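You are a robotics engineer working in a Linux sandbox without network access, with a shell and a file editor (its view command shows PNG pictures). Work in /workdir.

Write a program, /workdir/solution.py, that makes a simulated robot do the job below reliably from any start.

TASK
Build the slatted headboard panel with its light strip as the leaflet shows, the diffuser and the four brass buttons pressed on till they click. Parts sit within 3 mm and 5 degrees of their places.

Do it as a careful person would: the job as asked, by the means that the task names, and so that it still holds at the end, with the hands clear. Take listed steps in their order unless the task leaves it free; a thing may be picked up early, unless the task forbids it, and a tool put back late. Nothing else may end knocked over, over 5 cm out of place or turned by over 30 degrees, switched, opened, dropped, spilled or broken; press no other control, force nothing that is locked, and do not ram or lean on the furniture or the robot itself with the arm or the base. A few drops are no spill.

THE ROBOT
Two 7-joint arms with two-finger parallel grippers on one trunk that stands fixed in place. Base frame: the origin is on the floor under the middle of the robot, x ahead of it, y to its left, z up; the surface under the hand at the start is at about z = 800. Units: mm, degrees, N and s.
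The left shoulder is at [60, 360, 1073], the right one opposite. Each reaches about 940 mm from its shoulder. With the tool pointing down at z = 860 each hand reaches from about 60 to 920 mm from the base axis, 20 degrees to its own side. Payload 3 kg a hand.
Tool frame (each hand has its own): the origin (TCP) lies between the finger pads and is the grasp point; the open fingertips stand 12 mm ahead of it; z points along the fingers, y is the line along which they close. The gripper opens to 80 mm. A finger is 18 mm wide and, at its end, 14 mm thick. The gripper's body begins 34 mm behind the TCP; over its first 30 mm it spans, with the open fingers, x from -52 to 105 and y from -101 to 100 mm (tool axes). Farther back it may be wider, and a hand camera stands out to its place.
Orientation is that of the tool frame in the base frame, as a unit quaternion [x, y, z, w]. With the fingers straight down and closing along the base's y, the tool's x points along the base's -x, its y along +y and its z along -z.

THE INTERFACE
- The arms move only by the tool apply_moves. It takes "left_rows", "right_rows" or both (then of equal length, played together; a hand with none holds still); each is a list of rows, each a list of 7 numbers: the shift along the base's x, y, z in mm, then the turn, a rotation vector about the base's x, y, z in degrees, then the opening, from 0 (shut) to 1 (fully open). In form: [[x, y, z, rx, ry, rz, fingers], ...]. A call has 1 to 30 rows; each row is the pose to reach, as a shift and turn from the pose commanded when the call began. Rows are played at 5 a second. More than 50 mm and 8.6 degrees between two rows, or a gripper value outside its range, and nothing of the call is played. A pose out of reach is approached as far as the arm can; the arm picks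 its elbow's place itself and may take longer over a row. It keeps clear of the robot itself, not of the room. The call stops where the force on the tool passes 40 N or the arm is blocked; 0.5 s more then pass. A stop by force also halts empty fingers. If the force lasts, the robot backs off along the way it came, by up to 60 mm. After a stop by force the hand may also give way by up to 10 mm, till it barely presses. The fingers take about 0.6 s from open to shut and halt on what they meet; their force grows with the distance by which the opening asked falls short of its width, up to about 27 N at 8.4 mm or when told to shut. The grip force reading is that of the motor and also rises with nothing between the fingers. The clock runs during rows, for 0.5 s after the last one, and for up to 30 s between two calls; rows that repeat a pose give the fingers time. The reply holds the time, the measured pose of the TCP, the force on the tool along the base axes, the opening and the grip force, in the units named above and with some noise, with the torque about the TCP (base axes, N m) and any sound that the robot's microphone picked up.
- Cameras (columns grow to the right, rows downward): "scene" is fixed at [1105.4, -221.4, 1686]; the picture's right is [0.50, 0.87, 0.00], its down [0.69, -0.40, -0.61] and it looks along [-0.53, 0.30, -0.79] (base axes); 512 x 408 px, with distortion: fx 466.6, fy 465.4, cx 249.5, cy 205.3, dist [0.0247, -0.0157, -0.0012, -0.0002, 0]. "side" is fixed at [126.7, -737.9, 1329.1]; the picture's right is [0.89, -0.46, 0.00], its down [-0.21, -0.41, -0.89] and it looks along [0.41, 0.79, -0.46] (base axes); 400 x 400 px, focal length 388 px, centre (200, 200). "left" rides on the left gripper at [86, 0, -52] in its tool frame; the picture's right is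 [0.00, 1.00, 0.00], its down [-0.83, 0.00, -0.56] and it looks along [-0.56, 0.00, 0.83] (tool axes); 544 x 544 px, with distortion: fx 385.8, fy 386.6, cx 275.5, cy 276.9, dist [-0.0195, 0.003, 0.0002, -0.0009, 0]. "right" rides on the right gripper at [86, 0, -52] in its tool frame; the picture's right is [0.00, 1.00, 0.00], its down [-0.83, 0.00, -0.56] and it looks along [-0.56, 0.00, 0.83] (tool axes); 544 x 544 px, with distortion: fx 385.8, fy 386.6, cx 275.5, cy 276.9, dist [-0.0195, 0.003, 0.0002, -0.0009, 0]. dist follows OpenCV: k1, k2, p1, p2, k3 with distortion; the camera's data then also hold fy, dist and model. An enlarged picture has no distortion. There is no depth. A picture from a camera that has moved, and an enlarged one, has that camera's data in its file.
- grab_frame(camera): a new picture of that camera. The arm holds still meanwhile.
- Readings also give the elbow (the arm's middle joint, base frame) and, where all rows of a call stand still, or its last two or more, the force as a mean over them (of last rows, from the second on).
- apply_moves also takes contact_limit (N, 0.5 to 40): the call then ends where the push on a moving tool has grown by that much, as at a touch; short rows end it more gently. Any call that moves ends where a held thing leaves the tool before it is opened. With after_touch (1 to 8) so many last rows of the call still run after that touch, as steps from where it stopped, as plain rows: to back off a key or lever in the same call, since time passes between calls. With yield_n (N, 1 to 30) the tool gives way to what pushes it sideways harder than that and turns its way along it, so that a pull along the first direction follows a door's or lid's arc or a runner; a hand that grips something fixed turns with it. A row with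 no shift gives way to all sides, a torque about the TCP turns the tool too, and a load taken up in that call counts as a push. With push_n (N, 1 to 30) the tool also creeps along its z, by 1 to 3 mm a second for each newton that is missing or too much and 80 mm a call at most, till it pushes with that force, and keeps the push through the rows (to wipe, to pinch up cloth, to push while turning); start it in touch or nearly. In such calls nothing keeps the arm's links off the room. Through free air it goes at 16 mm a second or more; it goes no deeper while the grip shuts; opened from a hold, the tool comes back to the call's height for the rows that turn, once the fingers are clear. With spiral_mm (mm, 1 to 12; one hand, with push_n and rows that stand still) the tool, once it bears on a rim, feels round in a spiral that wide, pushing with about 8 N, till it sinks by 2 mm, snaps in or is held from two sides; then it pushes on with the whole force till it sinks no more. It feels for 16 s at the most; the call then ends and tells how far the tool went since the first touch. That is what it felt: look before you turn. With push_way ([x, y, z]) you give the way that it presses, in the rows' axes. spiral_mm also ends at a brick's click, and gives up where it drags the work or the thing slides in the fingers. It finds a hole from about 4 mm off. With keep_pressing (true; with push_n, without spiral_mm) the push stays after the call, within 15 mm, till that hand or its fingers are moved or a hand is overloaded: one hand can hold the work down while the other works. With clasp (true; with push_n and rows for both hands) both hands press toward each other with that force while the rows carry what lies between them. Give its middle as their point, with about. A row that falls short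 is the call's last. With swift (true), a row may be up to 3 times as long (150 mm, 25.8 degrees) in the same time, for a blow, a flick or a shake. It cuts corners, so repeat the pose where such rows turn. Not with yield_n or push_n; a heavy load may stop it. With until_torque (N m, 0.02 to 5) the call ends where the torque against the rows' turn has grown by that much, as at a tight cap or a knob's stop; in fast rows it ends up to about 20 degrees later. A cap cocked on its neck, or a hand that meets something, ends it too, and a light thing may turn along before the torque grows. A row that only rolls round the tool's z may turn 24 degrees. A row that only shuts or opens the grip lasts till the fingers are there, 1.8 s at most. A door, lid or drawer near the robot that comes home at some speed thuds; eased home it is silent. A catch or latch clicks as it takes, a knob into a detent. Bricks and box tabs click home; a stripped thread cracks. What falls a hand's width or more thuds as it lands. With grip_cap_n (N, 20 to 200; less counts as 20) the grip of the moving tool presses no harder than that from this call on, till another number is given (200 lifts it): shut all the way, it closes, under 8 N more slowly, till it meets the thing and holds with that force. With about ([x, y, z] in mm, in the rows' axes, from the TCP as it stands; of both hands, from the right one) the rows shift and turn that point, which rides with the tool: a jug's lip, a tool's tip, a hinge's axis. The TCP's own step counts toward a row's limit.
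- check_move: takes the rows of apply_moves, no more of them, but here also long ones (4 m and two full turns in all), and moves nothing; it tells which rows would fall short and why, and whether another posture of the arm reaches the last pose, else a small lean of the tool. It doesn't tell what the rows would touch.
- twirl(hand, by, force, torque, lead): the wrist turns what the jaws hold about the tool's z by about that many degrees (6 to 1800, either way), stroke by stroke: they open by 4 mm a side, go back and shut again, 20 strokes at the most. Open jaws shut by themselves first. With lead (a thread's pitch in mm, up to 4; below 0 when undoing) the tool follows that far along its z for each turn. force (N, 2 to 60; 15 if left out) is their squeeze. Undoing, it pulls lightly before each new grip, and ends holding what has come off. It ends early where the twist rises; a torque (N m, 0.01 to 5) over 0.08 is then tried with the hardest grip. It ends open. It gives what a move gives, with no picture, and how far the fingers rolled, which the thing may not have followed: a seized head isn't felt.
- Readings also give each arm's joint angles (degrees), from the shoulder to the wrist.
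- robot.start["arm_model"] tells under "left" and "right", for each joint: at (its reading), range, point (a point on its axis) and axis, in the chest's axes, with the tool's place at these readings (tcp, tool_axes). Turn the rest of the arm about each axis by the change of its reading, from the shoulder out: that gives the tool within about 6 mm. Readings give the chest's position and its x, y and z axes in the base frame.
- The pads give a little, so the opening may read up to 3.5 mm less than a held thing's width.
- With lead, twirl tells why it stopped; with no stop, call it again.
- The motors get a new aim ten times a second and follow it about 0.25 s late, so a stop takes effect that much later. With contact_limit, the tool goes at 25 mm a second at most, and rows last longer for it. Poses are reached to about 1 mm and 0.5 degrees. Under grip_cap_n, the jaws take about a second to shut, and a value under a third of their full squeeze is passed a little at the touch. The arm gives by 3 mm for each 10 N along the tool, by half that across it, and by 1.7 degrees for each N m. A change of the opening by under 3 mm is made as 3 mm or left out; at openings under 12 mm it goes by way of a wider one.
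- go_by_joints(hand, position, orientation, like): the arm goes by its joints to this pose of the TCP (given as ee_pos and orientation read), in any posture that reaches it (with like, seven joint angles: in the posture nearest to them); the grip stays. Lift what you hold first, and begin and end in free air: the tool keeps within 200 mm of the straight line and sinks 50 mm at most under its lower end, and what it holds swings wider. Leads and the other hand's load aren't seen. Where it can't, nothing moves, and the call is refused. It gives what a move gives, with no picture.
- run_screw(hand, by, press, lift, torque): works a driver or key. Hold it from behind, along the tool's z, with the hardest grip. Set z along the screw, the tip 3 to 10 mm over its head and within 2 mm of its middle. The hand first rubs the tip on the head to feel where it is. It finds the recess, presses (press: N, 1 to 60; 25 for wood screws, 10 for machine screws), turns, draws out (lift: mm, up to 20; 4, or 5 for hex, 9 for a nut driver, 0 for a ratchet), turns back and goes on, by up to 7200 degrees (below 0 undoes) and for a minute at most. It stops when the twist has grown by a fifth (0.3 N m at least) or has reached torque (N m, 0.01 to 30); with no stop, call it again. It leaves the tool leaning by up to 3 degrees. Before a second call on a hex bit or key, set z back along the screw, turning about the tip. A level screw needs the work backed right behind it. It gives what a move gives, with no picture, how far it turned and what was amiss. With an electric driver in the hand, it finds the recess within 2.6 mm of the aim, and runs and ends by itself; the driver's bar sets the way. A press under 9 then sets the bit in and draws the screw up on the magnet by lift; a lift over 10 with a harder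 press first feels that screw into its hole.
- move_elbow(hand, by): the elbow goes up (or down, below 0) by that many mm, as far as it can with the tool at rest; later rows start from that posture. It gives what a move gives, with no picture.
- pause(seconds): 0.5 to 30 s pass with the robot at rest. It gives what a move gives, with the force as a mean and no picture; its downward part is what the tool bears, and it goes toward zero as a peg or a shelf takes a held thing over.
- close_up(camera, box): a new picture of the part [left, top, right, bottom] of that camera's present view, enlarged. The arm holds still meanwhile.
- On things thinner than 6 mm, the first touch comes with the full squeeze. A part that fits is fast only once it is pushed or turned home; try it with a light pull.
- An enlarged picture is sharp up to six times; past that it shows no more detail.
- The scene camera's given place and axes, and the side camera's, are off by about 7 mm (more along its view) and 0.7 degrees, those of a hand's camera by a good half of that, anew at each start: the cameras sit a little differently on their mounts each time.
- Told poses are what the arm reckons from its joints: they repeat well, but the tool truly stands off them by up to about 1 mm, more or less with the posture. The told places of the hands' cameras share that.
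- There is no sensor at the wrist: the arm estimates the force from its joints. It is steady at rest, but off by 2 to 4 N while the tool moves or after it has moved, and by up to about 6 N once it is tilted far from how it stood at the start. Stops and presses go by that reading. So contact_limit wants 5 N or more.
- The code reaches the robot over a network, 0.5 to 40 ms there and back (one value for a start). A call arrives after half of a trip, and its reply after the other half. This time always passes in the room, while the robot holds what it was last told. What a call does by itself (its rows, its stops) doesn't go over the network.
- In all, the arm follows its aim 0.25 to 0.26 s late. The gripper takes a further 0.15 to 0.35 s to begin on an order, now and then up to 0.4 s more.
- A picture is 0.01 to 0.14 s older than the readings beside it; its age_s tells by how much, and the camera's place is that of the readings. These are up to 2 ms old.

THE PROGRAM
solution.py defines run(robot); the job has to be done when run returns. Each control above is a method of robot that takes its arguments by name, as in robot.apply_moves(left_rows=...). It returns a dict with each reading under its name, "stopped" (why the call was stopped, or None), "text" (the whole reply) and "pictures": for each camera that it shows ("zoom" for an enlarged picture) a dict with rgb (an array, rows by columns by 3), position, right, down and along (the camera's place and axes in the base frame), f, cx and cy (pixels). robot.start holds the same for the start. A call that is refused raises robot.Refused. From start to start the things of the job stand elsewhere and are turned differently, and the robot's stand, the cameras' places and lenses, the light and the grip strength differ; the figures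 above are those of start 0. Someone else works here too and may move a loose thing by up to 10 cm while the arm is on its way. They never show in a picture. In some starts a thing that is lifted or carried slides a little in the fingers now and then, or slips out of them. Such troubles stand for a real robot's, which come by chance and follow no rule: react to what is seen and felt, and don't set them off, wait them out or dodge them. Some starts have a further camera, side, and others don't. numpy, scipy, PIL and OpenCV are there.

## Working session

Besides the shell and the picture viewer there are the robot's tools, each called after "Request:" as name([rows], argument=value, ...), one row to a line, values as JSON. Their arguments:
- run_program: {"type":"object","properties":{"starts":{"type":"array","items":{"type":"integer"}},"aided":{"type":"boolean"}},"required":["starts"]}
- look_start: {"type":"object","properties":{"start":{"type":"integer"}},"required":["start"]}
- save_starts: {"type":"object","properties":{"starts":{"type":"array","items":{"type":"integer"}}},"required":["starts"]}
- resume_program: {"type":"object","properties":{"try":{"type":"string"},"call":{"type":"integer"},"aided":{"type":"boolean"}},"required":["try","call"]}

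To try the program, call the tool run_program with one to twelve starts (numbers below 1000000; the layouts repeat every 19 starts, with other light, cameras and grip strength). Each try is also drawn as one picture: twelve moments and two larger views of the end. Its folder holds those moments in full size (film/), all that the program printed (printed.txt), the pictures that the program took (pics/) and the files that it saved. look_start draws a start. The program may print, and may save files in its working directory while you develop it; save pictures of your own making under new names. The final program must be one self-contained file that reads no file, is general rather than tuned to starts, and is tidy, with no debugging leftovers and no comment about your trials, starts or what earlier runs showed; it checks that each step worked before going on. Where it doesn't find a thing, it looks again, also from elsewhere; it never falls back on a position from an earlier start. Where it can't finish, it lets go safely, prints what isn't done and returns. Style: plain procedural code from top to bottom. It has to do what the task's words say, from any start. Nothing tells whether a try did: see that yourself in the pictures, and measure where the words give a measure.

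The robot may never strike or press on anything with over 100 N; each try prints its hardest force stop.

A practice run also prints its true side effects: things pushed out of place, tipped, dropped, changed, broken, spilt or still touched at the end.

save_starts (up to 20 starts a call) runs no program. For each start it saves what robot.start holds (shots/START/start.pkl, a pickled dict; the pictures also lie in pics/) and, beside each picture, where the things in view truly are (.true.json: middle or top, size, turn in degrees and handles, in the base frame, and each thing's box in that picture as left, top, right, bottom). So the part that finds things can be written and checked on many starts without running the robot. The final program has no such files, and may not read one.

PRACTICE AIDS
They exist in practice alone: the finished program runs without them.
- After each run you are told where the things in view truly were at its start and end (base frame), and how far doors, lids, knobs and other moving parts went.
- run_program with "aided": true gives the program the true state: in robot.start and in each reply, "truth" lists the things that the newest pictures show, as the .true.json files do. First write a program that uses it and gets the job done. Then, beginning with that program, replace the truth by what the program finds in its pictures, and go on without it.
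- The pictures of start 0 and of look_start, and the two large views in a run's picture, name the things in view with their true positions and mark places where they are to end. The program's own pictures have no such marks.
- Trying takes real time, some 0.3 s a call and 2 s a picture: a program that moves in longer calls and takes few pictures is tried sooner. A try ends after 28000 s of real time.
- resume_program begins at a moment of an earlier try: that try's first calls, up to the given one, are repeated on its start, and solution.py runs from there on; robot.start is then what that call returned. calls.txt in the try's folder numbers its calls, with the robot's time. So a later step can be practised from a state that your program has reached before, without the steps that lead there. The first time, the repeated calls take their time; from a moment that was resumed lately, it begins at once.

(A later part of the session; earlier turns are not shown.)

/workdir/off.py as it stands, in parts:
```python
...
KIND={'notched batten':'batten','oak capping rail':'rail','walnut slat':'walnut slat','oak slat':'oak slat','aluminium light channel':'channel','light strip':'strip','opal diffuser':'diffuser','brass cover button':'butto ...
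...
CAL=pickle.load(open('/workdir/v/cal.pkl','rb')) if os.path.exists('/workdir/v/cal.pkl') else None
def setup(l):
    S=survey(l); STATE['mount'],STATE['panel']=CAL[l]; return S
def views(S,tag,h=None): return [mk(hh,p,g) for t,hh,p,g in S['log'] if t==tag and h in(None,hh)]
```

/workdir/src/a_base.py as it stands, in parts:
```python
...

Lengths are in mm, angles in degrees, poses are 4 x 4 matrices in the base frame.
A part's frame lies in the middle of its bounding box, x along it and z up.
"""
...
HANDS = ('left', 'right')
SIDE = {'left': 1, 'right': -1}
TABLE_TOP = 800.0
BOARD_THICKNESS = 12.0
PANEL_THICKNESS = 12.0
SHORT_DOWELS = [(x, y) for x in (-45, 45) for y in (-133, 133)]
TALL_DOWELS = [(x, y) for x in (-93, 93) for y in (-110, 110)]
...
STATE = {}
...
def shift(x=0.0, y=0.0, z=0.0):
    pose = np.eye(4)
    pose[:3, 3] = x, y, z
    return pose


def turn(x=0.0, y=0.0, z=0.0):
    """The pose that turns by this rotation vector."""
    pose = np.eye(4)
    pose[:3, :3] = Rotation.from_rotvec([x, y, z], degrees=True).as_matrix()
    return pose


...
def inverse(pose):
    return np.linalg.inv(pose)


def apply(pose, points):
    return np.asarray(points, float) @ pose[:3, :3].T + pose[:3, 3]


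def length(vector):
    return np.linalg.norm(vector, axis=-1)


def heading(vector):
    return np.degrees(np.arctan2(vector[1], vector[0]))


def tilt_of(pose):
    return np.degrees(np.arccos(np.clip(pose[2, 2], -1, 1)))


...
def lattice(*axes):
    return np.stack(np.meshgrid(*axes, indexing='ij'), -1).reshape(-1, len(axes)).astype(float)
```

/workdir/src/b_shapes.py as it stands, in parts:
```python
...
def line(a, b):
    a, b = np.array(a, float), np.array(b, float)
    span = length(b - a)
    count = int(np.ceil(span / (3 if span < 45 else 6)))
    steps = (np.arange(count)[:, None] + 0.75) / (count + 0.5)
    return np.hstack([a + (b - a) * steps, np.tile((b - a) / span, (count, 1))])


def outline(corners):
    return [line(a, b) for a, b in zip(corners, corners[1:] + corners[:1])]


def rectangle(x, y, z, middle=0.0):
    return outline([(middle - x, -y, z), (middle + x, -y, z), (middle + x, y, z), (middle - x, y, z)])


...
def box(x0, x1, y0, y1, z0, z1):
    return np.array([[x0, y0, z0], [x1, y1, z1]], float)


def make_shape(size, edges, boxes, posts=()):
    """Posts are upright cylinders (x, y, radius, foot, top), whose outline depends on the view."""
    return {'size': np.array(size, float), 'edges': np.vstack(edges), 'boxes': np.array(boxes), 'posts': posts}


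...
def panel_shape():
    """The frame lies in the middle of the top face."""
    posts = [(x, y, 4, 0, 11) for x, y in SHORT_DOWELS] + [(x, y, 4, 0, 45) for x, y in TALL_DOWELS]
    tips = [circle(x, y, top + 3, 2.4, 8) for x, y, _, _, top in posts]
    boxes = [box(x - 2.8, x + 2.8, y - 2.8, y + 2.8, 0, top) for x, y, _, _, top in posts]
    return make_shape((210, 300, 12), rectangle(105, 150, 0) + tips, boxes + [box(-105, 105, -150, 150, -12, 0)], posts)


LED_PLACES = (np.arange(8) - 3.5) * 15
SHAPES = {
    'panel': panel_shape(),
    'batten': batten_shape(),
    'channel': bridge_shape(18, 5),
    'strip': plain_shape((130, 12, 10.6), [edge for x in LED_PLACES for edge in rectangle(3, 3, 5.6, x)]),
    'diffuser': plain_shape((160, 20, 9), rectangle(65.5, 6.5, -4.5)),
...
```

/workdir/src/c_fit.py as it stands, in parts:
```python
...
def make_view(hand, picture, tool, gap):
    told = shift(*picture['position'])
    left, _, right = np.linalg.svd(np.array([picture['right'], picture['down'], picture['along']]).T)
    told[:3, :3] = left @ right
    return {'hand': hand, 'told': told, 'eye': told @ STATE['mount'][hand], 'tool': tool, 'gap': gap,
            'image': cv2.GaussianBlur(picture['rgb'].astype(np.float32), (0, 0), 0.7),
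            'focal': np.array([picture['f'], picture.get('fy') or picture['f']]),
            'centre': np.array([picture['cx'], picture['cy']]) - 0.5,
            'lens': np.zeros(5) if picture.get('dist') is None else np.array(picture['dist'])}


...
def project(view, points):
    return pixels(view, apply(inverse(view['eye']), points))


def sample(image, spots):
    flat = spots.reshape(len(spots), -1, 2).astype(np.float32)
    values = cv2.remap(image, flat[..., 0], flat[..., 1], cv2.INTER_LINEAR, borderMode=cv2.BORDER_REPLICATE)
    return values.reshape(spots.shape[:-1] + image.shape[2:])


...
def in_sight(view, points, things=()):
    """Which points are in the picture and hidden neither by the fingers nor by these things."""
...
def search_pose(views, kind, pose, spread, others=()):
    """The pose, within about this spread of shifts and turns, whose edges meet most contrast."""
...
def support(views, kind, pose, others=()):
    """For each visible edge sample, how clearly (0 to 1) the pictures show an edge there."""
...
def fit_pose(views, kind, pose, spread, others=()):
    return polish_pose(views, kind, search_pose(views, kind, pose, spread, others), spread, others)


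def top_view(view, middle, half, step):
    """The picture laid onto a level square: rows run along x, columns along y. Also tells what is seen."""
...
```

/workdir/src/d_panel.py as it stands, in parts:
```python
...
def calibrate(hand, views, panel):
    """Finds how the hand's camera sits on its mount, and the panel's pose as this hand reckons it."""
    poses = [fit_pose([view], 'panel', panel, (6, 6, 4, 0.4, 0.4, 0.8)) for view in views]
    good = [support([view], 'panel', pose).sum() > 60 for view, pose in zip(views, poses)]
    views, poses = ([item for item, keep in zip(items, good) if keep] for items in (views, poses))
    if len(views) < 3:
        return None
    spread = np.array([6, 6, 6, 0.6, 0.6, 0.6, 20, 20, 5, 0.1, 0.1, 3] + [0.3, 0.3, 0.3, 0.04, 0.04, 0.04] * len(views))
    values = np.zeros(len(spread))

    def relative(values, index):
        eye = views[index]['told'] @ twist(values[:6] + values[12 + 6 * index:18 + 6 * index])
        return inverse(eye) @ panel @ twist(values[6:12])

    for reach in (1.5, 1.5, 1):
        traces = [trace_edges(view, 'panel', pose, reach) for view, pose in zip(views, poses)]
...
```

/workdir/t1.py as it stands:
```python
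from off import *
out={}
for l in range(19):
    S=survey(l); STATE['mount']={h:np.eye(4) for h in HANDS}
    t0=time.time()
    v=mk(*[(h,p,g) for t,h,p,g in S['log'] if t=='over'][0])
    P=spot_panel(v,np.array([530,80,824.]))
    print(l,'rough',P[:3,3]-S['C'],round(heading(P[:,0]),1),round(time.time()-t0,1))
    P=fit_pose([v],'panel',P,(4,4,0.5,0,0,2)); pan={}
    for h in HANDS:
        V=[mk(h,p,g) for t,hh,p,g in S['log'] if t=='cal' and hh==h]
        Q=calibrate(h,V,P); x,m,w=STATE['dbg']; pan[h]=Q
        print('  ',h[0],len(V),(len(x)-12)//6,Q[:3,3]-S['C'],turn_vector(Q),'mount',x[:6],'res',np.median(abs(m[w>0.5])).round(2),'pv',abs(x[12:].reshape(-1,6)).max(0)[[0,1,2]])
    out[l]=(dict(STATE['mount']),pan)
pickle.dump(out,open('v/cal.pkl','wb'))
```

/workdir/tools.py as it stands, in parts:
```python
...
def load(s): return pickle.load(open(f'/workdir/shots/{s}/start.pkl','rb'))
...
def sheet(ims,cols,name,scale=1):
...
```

View /workdir/v/a.png

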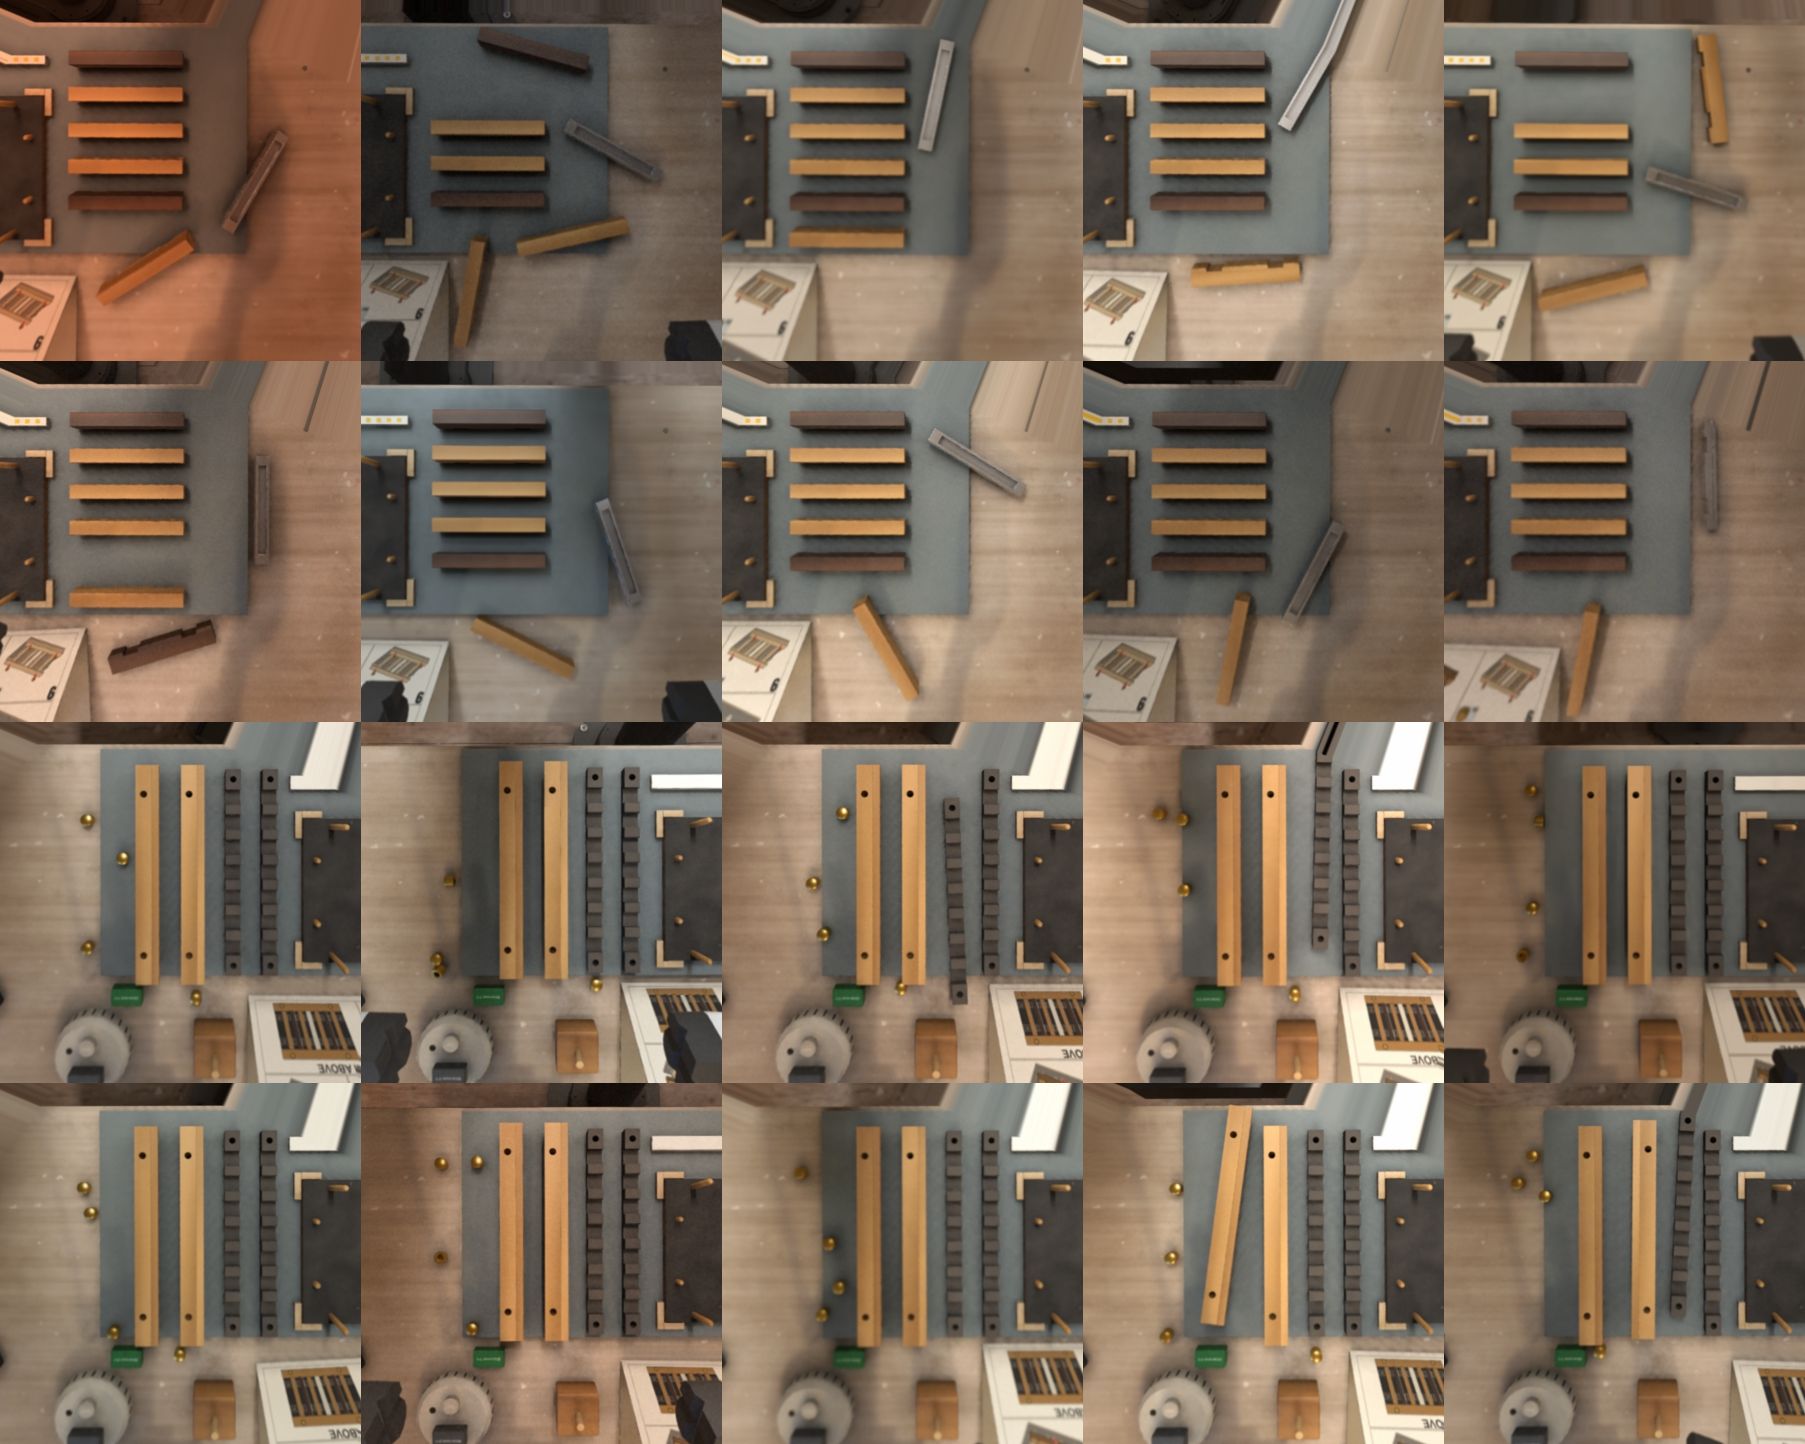

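```bash
cd /workdir; cat > t3.py <<'E'
from off import *
ims=[]
for l in (0,1,5,7,10,16):
    s=load(l)['pictures']
    ims.append(s['scene']['rgb']); 
    if 'side' in s: ims.append(s['side']['rgb'])
sheet(ims[:8],4,'v/a.png',0.95)
print(json.load(open(glob.glob('shots/1/pics/*scene.true.json')[0])).keys())
print(open('runs/008_start33/calls.txt').read()[:600])
E
python t3.py; ls runs/008_start33 runs/008_start33/film; grep -i -A3 "side eff\|pushed\|SHORT" runs/008_start33/*.txt | head -20
```

```text
dict_keys(['time_s', 'things'])
1 1.1 s apply_moves
2 2.2 s apply_moves
3 4.9 s apply_moves
4 6.2 s apply_moves
5 6.2 s grab_frame
6 8.5 s apply_moves
7 8.5 s grab_frame
8 11.5 s apply_moves
9 11.5 s grab_frame
10 15.8 s apply_moves
11 15.8 s grab_frame
12 18.5 s apply_moves
13 18.5 s grab_frame
14 20.8 s apply_moves
15 20.8 s grab_frame
16 23.0 s apply_moves
17 23.0 s grab_frame
18 26.3 s apply_moves
19 26.3 s grab_frame
20 29.6 s apply_moves
21 29.6 s grab_frame
22 32.3 s apply_moves
23 32.3 s grab_frame
24 35.6 s apply_moves
25 35.6 s grab_frame
26 37.7 s apply_moves
27 41.4 s apply_moves
28 41.5 s grab_frame
29 44.4 s ap
runs/008_start33:
calls.txt
film
film.png
pics
printed.txt
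solution.py
survey.pkl

runs/008_start33/film:
00_0s.png
01_6s.png
02_11s.png
03_19s.png
04_26s.png
05_32s.png
06_44s.png
07_51s.png
08_56s.png
09_62s.png
10_67s.png
11_67s.png
runs/008_start33/printed.txt:SHORT left [ 641.  333. 1008.] 6.0 1.2 None [8.6, 9.9, -5.0, 114.3, -4.0, 57.3, -56.0] margin 173.21425286928744 time_s: 26.3
runs/008_start33/printed.txt:SHORT left [656. 309. 972.] 6.1 1.4 None [13.3, 18.8, -10.7, 108.3, 10.5, 60.6, 25.2] margin 163.96619716434293 time_s: 29.6
```

View /workdir/v/a.png

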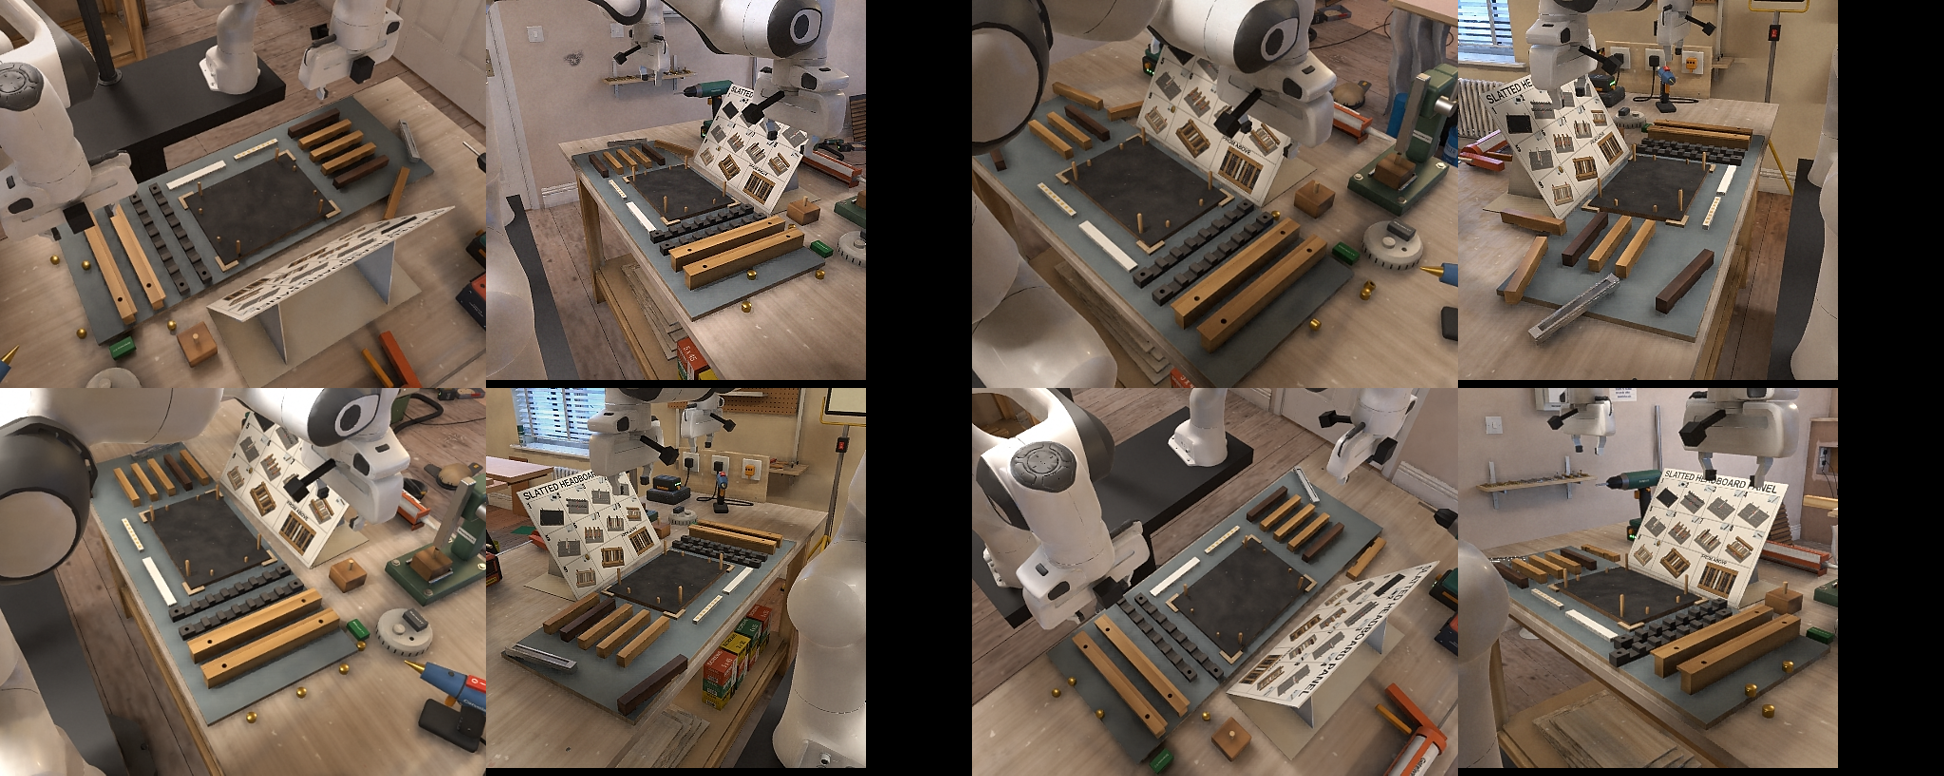

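```bash
cd /workdir; cat > t3.py <<'E'
from off import *
sift=cv2.SIFT_create(1500); bf=cv2.BFMatcher()
def rays(v,uv):
    K=np.array([[v['focal'][0],0,v['centre'][0]],[0,v['focal'][1],v['centre'][1]],[0,0,1]])
    n=cv2.undistortPoints(uv[:,None],K,v['lens'])[:,0]; d=np.c_[n,np.ones(len(n))]@v['eye'][:3,:3].T
    return d/length(d)[:,None]
ims=[]
for l in range(19):
    S=setup(l); C=S['C']; V=views(S,'over')+views(S,'cal')
    F=[sift.detectAndCompute(cv2.cvtColor(v['rgb'],cv2.COLOR_RGB2GRAY),None) for v in V]; X=[]
    for i in range(len(V)):
        for j in range(i):
            m=[a for a,b in bf.knnMatch(F[i][1],F[j][1],k=2) if a.distance<0.75*b.distance]
            if len(m)<5: continue
            a=rays(V[i],np.array([F[i][0][k.queryIdx].pt for k in m])); b=rays(V[j],np.array([F[j][0][k.trainIdx].pt for k in m]))
            ca,cb=V[i]['eye'][:3,3],V[j]['eye'][:3,3]; n=np.cross(a,b); nn=(n*n).sum(1)
            ta=(np.cross(cb-ca,b)*n).sum(1)/nn; tb=(np.cross(cb-ca,a)*n).sum(1)/nn
            pa,pb=ca+ta[:,None]*a,cb+tb[:,None]*b; ok=(length(pa-pb)<2)&(nn>0.05); X+=list((pa+pb)[ok]/2-C)
    X=np.array(X); X=X[(X[:,0]>135)&(X[:,0]<400)&(abs(X[:,1])<200)&(X[:,2]>-10)]
    from scipy.optimize import least_squares
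    r=least_squares(lambda q:q[0]+q[1]*X[:,1]+q[2]*(X[:,2]+24)-X[:,0],[150,0,0.7],loss='cauchy',f_scale=2)
    q=r.x; print(l,len(X),(abs(r.fun)<2).sum(),'foot x',q[0].round(1),'yaw',-np.degrees(np.arctan(q[1])).round(1),'lean',np.degrees(np.arctan(q[2])).round(1))
    if l in(1,2,3,5,10,11,14,18):
        s=np.arange(400,-40,-1.); y=np.arange(250,-250,-1.); h=s/np.hypot(1,q[2])
        G=np.stack(np.broadcast_arrays(q[0]+q[1]*y[None]+q[2]*h[:,None],y[None],h[:,None]-24),-1)+C
        ims.append(sample(V[0]['rgb'],project(V[0],G)))
sheet(ims,4,'v/a.png',0.9)
E
python t3.py
```

```text
0 1660 944 foot x 161.3 yaw -0.8 lean 30.2
1 1338 912 foot x 139.0 yaw -0.1 lean 30.0
2 1163 762 foot x 168.5 yaw 1.1 lean 30.2
3 1268 1060 foot x 168.2 yaw 3.9 lean 30.2
4 1160 602 foot x 140.4 yaw -0.1 lean 30.5
5 1232 819 foot x 156.5 yaw 3.9 lean 29.9
6 1247 1056 foot x 166.7 yaw 0.4 lean 29.9
7 1787 1292 foot x 151.7 yaw -1.3 lean 29.7
8 1370 734 foot x 139.3 yaw -0.0 lean 30.2
9 1398 879 foot x 157.9 yaw 2.4 lean 30.6
10 985 731 foot x 158.5 yaw 4.7 lean 30.1
11 1435 1109 foot x 161.3 yaw 2.9 lean 29.7
12 831 595 foot x 177.7 yaw 0.9 lean 30.4
13 1293 915 foot x 165.7 yaw -0.9 lean 30.1
14 1508 1131 foot x 140.6 yaw -0.1 lean 29.7
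15 1135 716 foot x 173.4 yaw 0.4 lean 30.4
16 1218 823 foot x 157.0 yaw -2.0 lean 29.5
17 1607 1395 foot x 149.1 yaw -1.0 lean 29.9
18 896 619 foot x 170.9 yaw -2.0 lean 30.5
```

View /workdir/v/a.png

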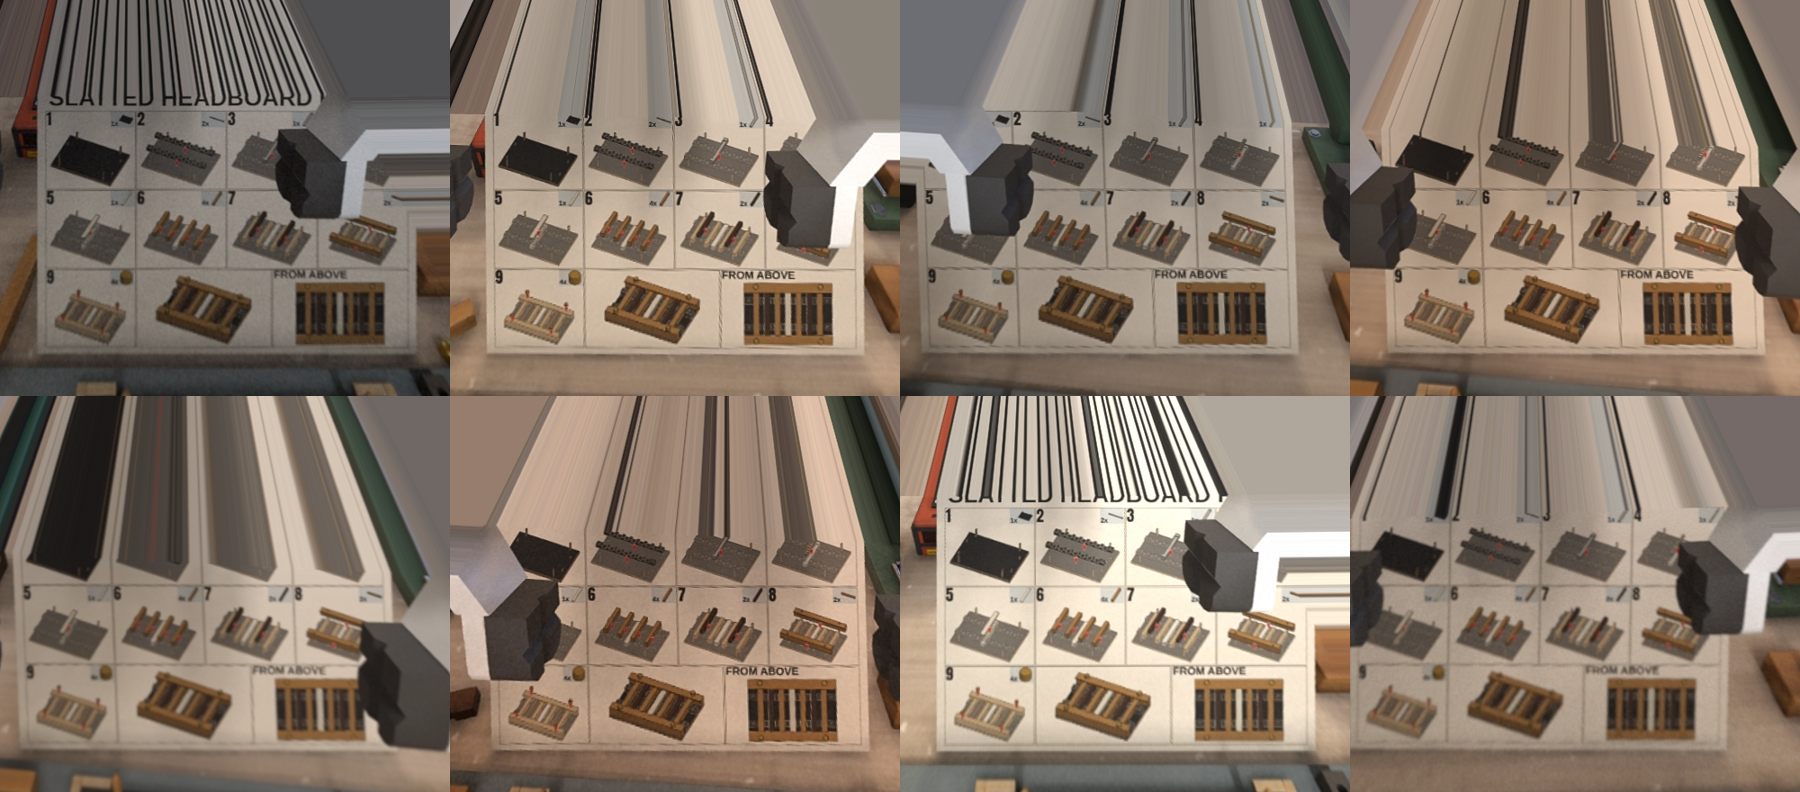

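```bash
cd /workdir; python - <<'E'
import re
s=open('src/a_base.py').read()
s=s.replace('''Lengths are in mm, angles in degrees, poses are 4 x 4 matrices in the base frame.
A part's frame lies in the middle of its bounding box, x along it and z up.''','''Lengths are in mm, angles in degrees and poses are 4 x 4 matrices. Once the panel is found,
all poses are given in its frame: origin in the middle of its top face, x away from the robot.
A part's own frame lies in the middle of its bounding box, x along the part and z up.''')
s=s.replace('''TABLE_TOP = 800.0
BOARD_THICKNESS = 12.0
PANEL_THICKNESS = 12.0
''','''BOARD_LEVEL = -12.0
TABLE_LEVEL = -24.0
''')
open('src/a_base.py','w').write(s)
s=open('src/b_shapes.py').read()
s=s.replace('''LED_PLACES =''','''def jig_shape():
    """The work board and the four corners that hold the panel, in the panel's frame."""
    corner = (box(75, 116, 150, 161, BOARD_LEVEL, 0), box(105, 116, 120, 161, BOARD_LEVEL, 0))
    corners = [np.sort(part * [x, y, 1], 0) for part in corner for x in (-1, 1) for y in (-1, 1)]
    return make_shape((340, 900, 12), rectangle(170, 450, BOARD_LEVEL, -40),
                      [box(-210, 130, -450, 450, TABLE_LEVEL, BOARD_LEVEL)] + corners)


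def leaflet_shape():
    """The leaning card with its ruled boxes, and its foot plate. The frame lies in the middle of the lower edge."""
    def on_card(y, up):
        return up * 0.5, y, up * 0.866

    edges = outline([on_card(-210, 7), on_card(210, 7), on_card(210, 304), on_card(-210, 304)])
    edges += [line(on_card(-202, up), on_card(202, up)) for up in (14.5, 102, 190, 278)]
    edges += [line(on_card(y, 15), on_card(y, 278)) for y in (-202, 101, 202)]
    steps = [box(up * 0.5 + 1, 160, -210, 210, 0, up * 0.866) for up in range(8, 305, 8)]
    return make_shape((160, 420, 264), edges, steps + [box(4, 200, -210, 210, 0, 3)])


LED_PLACES =''').replace("""    'panel': panel_shape(),
""","""    'panel': panel_shape(),
    'jig': jig_shape(),
    'leaflet': leaflet_shape(),
""")
open('src/b_shapes.py','w').write(s)
s=open('src/c_fit.py').read()
s=s.replace('''    told[:3, :3] = left @ right
''','''    told[:3, :3] = left @ right
    told = STATE['frame'][hand] @ told
''')
open('src/c_fit.py','w').write(s)
s=open('src/d_panel.py').read()
s=s.replace("20, 20, 5, 0.1, 0.1, 3]","20, 20, 5, 0.02, 0.02, 3]")
open('src/d_panel.py','w').write(s)
s=open('t1.py').read()
s=s.replace("t0=time.time()","t0=time.time(); STATE['frame']={h:np.eye(4) for h in HANDS}")
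open('t1.py','w').write(s)
s=open('off.py').read()
s=s.replace("STATE['mount'],STATE['panel']=CAL[l]; return S","""STATE['mount'],P=CAL[l]; STATE['frame']={h:inverse(P[h]) for h in HANDS}
    STATE['tint']={h:board_colour(views(S,'cal',h)) for h in HANDS}; STATE['parts']=[]; STATE['fixed']=[make_thing(k,np.eye(4)) for k in('panel','jig')]
    return S""")
open('off.py','w').write(s)
E
cat > src/e_find.py <<'E'
# ---------------------------------------------------------------- the bench as a relief map

CELL = 2.0
MAP_CORNER = np.array([-500.0, -900.0])
MAP_CELLS = (550, 900)


def make_thing(kind, pose):
    return {'kind': kind, 'pose': pose, 'placed': False}


def skin(boxes, step):
    """Points all over the faces of these boxes."""
    points = []
    for low, high in boxes:
        axes = [np.linspace(a, b, int(np.ceil((b - a) / step)) + 1) for a, b in zip(low, high)]
        points += [lattice(*[axis[[0, -1]] if i == flat else axis for i, axis in enumerate(axes)]) for flat in range(3)]
    return np.vstack(points)


def cells(points):
    index = np.rint((points[..., :2] - MAP_CORNER) / CELL).astype(int)
    return tuple(np.clip(index[..., axis], 0, MAP_CELLS[axis] - 1) for axis in (0, 1))


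def relief(things):
    """The height of the highest surface in each cell."""
    heights = np.full(MAP_CELLS, TABLE_LEVEL, np.float32)
    for thing in things:
        for low, high in SHAPES[thing['kind']]['boxes']:
            corners = apply(thing['pose'], lattice(*zip(low, high)))
            for face in ((0, 1, 3, 2), (4, 5, 7, 6), (0, 1, 5, 4), (2, 3, 7, 6), (0, 2, 6, 4), (1, 3, 7, 5)):
                raise_face(heights, corners[list(face)])
    return heights


def raise_face(heights, corners):
    normal = np.cross(corners[1] - corners[0], corners[3] - corners[0])
    if abs(normal[2]) < 0.2 * length(normal):
        return
    rows, columns = cells(corners)
    window = heights[rows.min():rows.max() + 1, columns.min():columns.max() + 1]
    inside = np.zeros(window.shape, np.uint8)
    cv2.fillConvexPoly(inside, np.stack([columns - columns.min(), rows - rows.min()], 1).astype(np.int32), 1)
    x, y = (np.indices(window.shape).T + [rows.min(), columns.min()]).T * CELL + (MAP_CORNER - corners[0, :2])[:, None, None]
    level = np.minimum(corners[0, 2] - (normal[0] * x + normal[1] * y) / normal[2], corners[:, 2].max())
    np.maximum(window, np.where(inside, level, TABLE_LEVEL), out=window)


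def stance(kind, pose):
    """The part's frame rolled in quarter turns till z points up, and the part's size along those axes."""
    quarter = int(np.argmax([(pose @ turn(x=90 * count))[2, 2] for count in range(4)]))
    size = SHAPES[kind]['size']
    return pose @ turn(x=90 * quarter), size[[0, 2, 1]] if quarter % 2 else size


def resting_pose(heights, x, y, yaw, size):
    """How a bar of this size would come to lie here."""
    along = np.linspace(-size[0] / 2, size[0] / 2, 41)
    floor = heights[cells(apply(shift(x, y) @ turn(z=yaw), lattice(along, [-3, 0, 3], [0])))].reshape(-1, 3).max(1)
    slopes = np.tan(np.radians(np.arange(-25, 26)))
    levels = (floor - slopes[:, None] * along).max(1)
    best = np.argmin(levels + 0.5 * abs(slopes))
    return shift(x, y, levels[best]) @ turn(z=yaw) @ turn(y=-np.degrees(np.arctan(slopes[best]))) @ shift(z=size[2] / 2)


# ---------------------------------------------------------------- finding the parts
# A shade is (brightness, redness, yellowness) in logarithms, relative to the work board.

SHADES = {
    'table': ((0.0, 0.20, 0.15), (0.45, 0.05, 0.05)),
    'board': ((-0.1, 0.0, 0.0), (0.45, 0.04, 0.04)),
    'batten': ((-0.68, 0.12, 0.06), (0.28, 0.05, 0.05)),
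    'channel': ((-0.2, 0.115, 0.05), (0.40, 0.045, 0.045)),
    'strip': ((0.55, 0.08, 0.10), (0.22, 0.12, 0.30)),
    'diffuser': ((0.62, 0.04, 0.02), (0.25, 0.07, 0.07)),
    'oak slat': ((-0.1, 0.34, 0.46), (0.45, 0.08, 0.10)),
    'walnut slat': ((-0.65, 0.31, 0.17), (0.32, 0.09, 0.08)),
    'rail': ((-0.1, 0.34, 0.46), (0.45, 0.08, 0.10)),
}
BARS = ('rail', 'batten', 'oak slat', 'walnut slat', 'strip', 'diffuser', 'channel')


def colours_at(views, points, others=()):
    """The colours of the points, once for each view that shows them."""
    return [sample(view['image'], project(view, points)[None])[0][in_sight(view, points, others)] for view in views]


def board_colour(views):
    return np.median(np.vstack(colours_at(views, lattice([-122, -128, -134], range(-100, 101, 10), [BOARD_LEVEL]))), 0)


def shade_of(view, colours):
    red, green, blue = np.moveaxis(np.log((np.maximum(colours, 0) + 3) / (STATE['tint'][view['hand']] + 3)), -1, 0)
    return np.stack([(red + green + blue) / 3, red - green, green - blue], -1)


def likeness(shades, name):
    mean, spread = SHADES[name]
    return (1 / (1 + (((shades - mean) / spread) ** 2).sum(-1) ** 2 / 16)).astype(np.float32)


def ground_point(view, point, level):
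    """Where the line of sight through the point meets this level."""
    eye = view['eye'][:3, 3]
    return eye + (point - eye) * (level - eye[2]) / (point[2] - eye[2])


def spot_bars(view, kind, middle, half, heights):
    """Rough poses of bar-shaped patches of this kind's colour around the middle."""
    size = SHAPES[kind]['size']
    level = BOARD_LEVEL + size[2] / 2
    image, seen = top_view(view, (*middle[:2], level), half, CELL)
    match = likeness(shade_of(view, cv2.blur(image, (2, 2))), kind) * seen
    centre, long, wide = half / CELL, int(size[0] / CELL), int(size[1] / CELL)
    best, best_yaw = np.zeros(seen.shape), np.zeros(seen.shape)
    for yaw in np.arange(0, 180, 480 / size[0]):
        spin = cv2.getRotationMatrix2D((centre, centre), -yaw, 1)
        turned = cv2.warpAffine(match, spin, seen.shape)
        inner, flank, cap = (cv2.blur(turned, kernel) for kernel in ((wide - 1, long), (3, long), (wide, 6)))
        flanks = np.roll(flank, wide // 2 + 7, 1) + np.roll(flank, -wide // 2 - 7, 1)
        caps = np.roll(cap, long // 2 + 7, 0) + np.roll(cap, -long // 2 - 7, 0)
        score = cv2.warpAffine(inner - 0.4 * flanks - 0.15 * caps, spin, seen.shape, flags=cv2.WARP_INVERSE_MAP | 1)
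        best_yaw[score > best] = yaw
        best = np.maximum(best, score)
    poses, places = [], lattice(*[np.arange(len(seen))] * 2).reshape(*seen.shape, 2) * CELL - half + middle[:2]
    while best.max() > 0.33 and len(poses) < 8:
        peak = np.unravel_index(best.argmax(), best.shape)
        flat = shift(*places[peak], level) @ turn(z=best_yaw[peak])
        local = abs((places - places[peak]) @ flat[:2, :2])
        best[(local[..., 0] < 0.6 * size[0]) & (local[..., 1] < size[1])] = 0
        ends = apply(flat, [(-size[0] / 2, 0, 0), (size[0] / 2, 0, 0)])
        for _ in range(3):
            pose = resting_pose(heights, *ends.mean(0)[:2], heading(ends[1] - ends[0]), size)
            levels = apply(pose, [(-size[0] / 2, 0, 0), (size[0] / 2, 0, 0)])[:, 2]
            ends = np.array([ground_point(view, end, z) for end, z in zip(ends, levels)])
        poses.append(pose)
    return poses


def colour_match(views, kind, pose, others=()):
    """How well (0 to 1) the upper face has this kind's colour."""
    frame, size = stance(kind, pose)
    points = apply(frame, lattice(np.linspace(-0.46, 0.46, 25), [-0.15, 0.15], [0.5]) * size)
    match = np.hstack([likeness(shade_of(view, colours), kind) for view, colours in zip(views, colours_at(views, points, others))])
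    return match.mean() if len(match) > 5 else 0.0


def evidence(views, kind, pose, others=()):
    """Edges that are seen count for a pose, edges that are missing against it."""
    return (support(views, kind, pose, others) - 0.35).sum()


def fit_bar(views, kind, rough, others=()):
    """Tries the bar on each of its sides. Returns the best pose and its evidence."""
    frame, size = stance(kind, rough)
    foot = frame @ shift(z=-size[2] / 2)
    best = rough, -np.inf
    for yaw in (0, 180) if kind == 'rail' else (0,):
        for roll in (0, 90, -90, 180):
            height = SHAPES[kind]['size'][2 if roll % 180 == 0 else 1]
            pose = foot @ shift(z=height / 2) @ turn(z=yaw) @ turn(x=roll)
            pose = fit_pose(views, kind, pose, (4, 3, 3, 5, 1.5, 1.5), others)
            merit = evidence(views, kind, pose, others) * (1 if pose[2, 2] > 0.8 else 0.93)
            if merit > best[1]:
                best = pose, merit
    return best


def overlap(a, b):
    """The share of a's axis that runs through b."""
    axis = apply(inverse(b['pose']) @ a['pose'], lattice(np.linspace(-0.45, 0.45, 15), [0], [0]) * SHAPES[a['kind']]['size'])
    return (abs(axis) < SHAPES[b['kind']]['size'] / 2 + [0, 4, 2]).all(1).mean()


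def find_bars(views, kinds, middle, half, known):
    """The bars of these kinds that the views show around the middle, apart from the known things."""
    heights = relief(STATE['fixed'] + known)
    guesses = []
    for kind in kinds:
        for view in views:
            for pose in spot_bars(view, kind, middle, half, heights):
                guess = make_thing(kind, pose)
                if not any(other['kind'] == kind and overlap(guess, other) > 0.9 for other in guesses + known):
                    guesses.append(guess)
    for guess in guesses:
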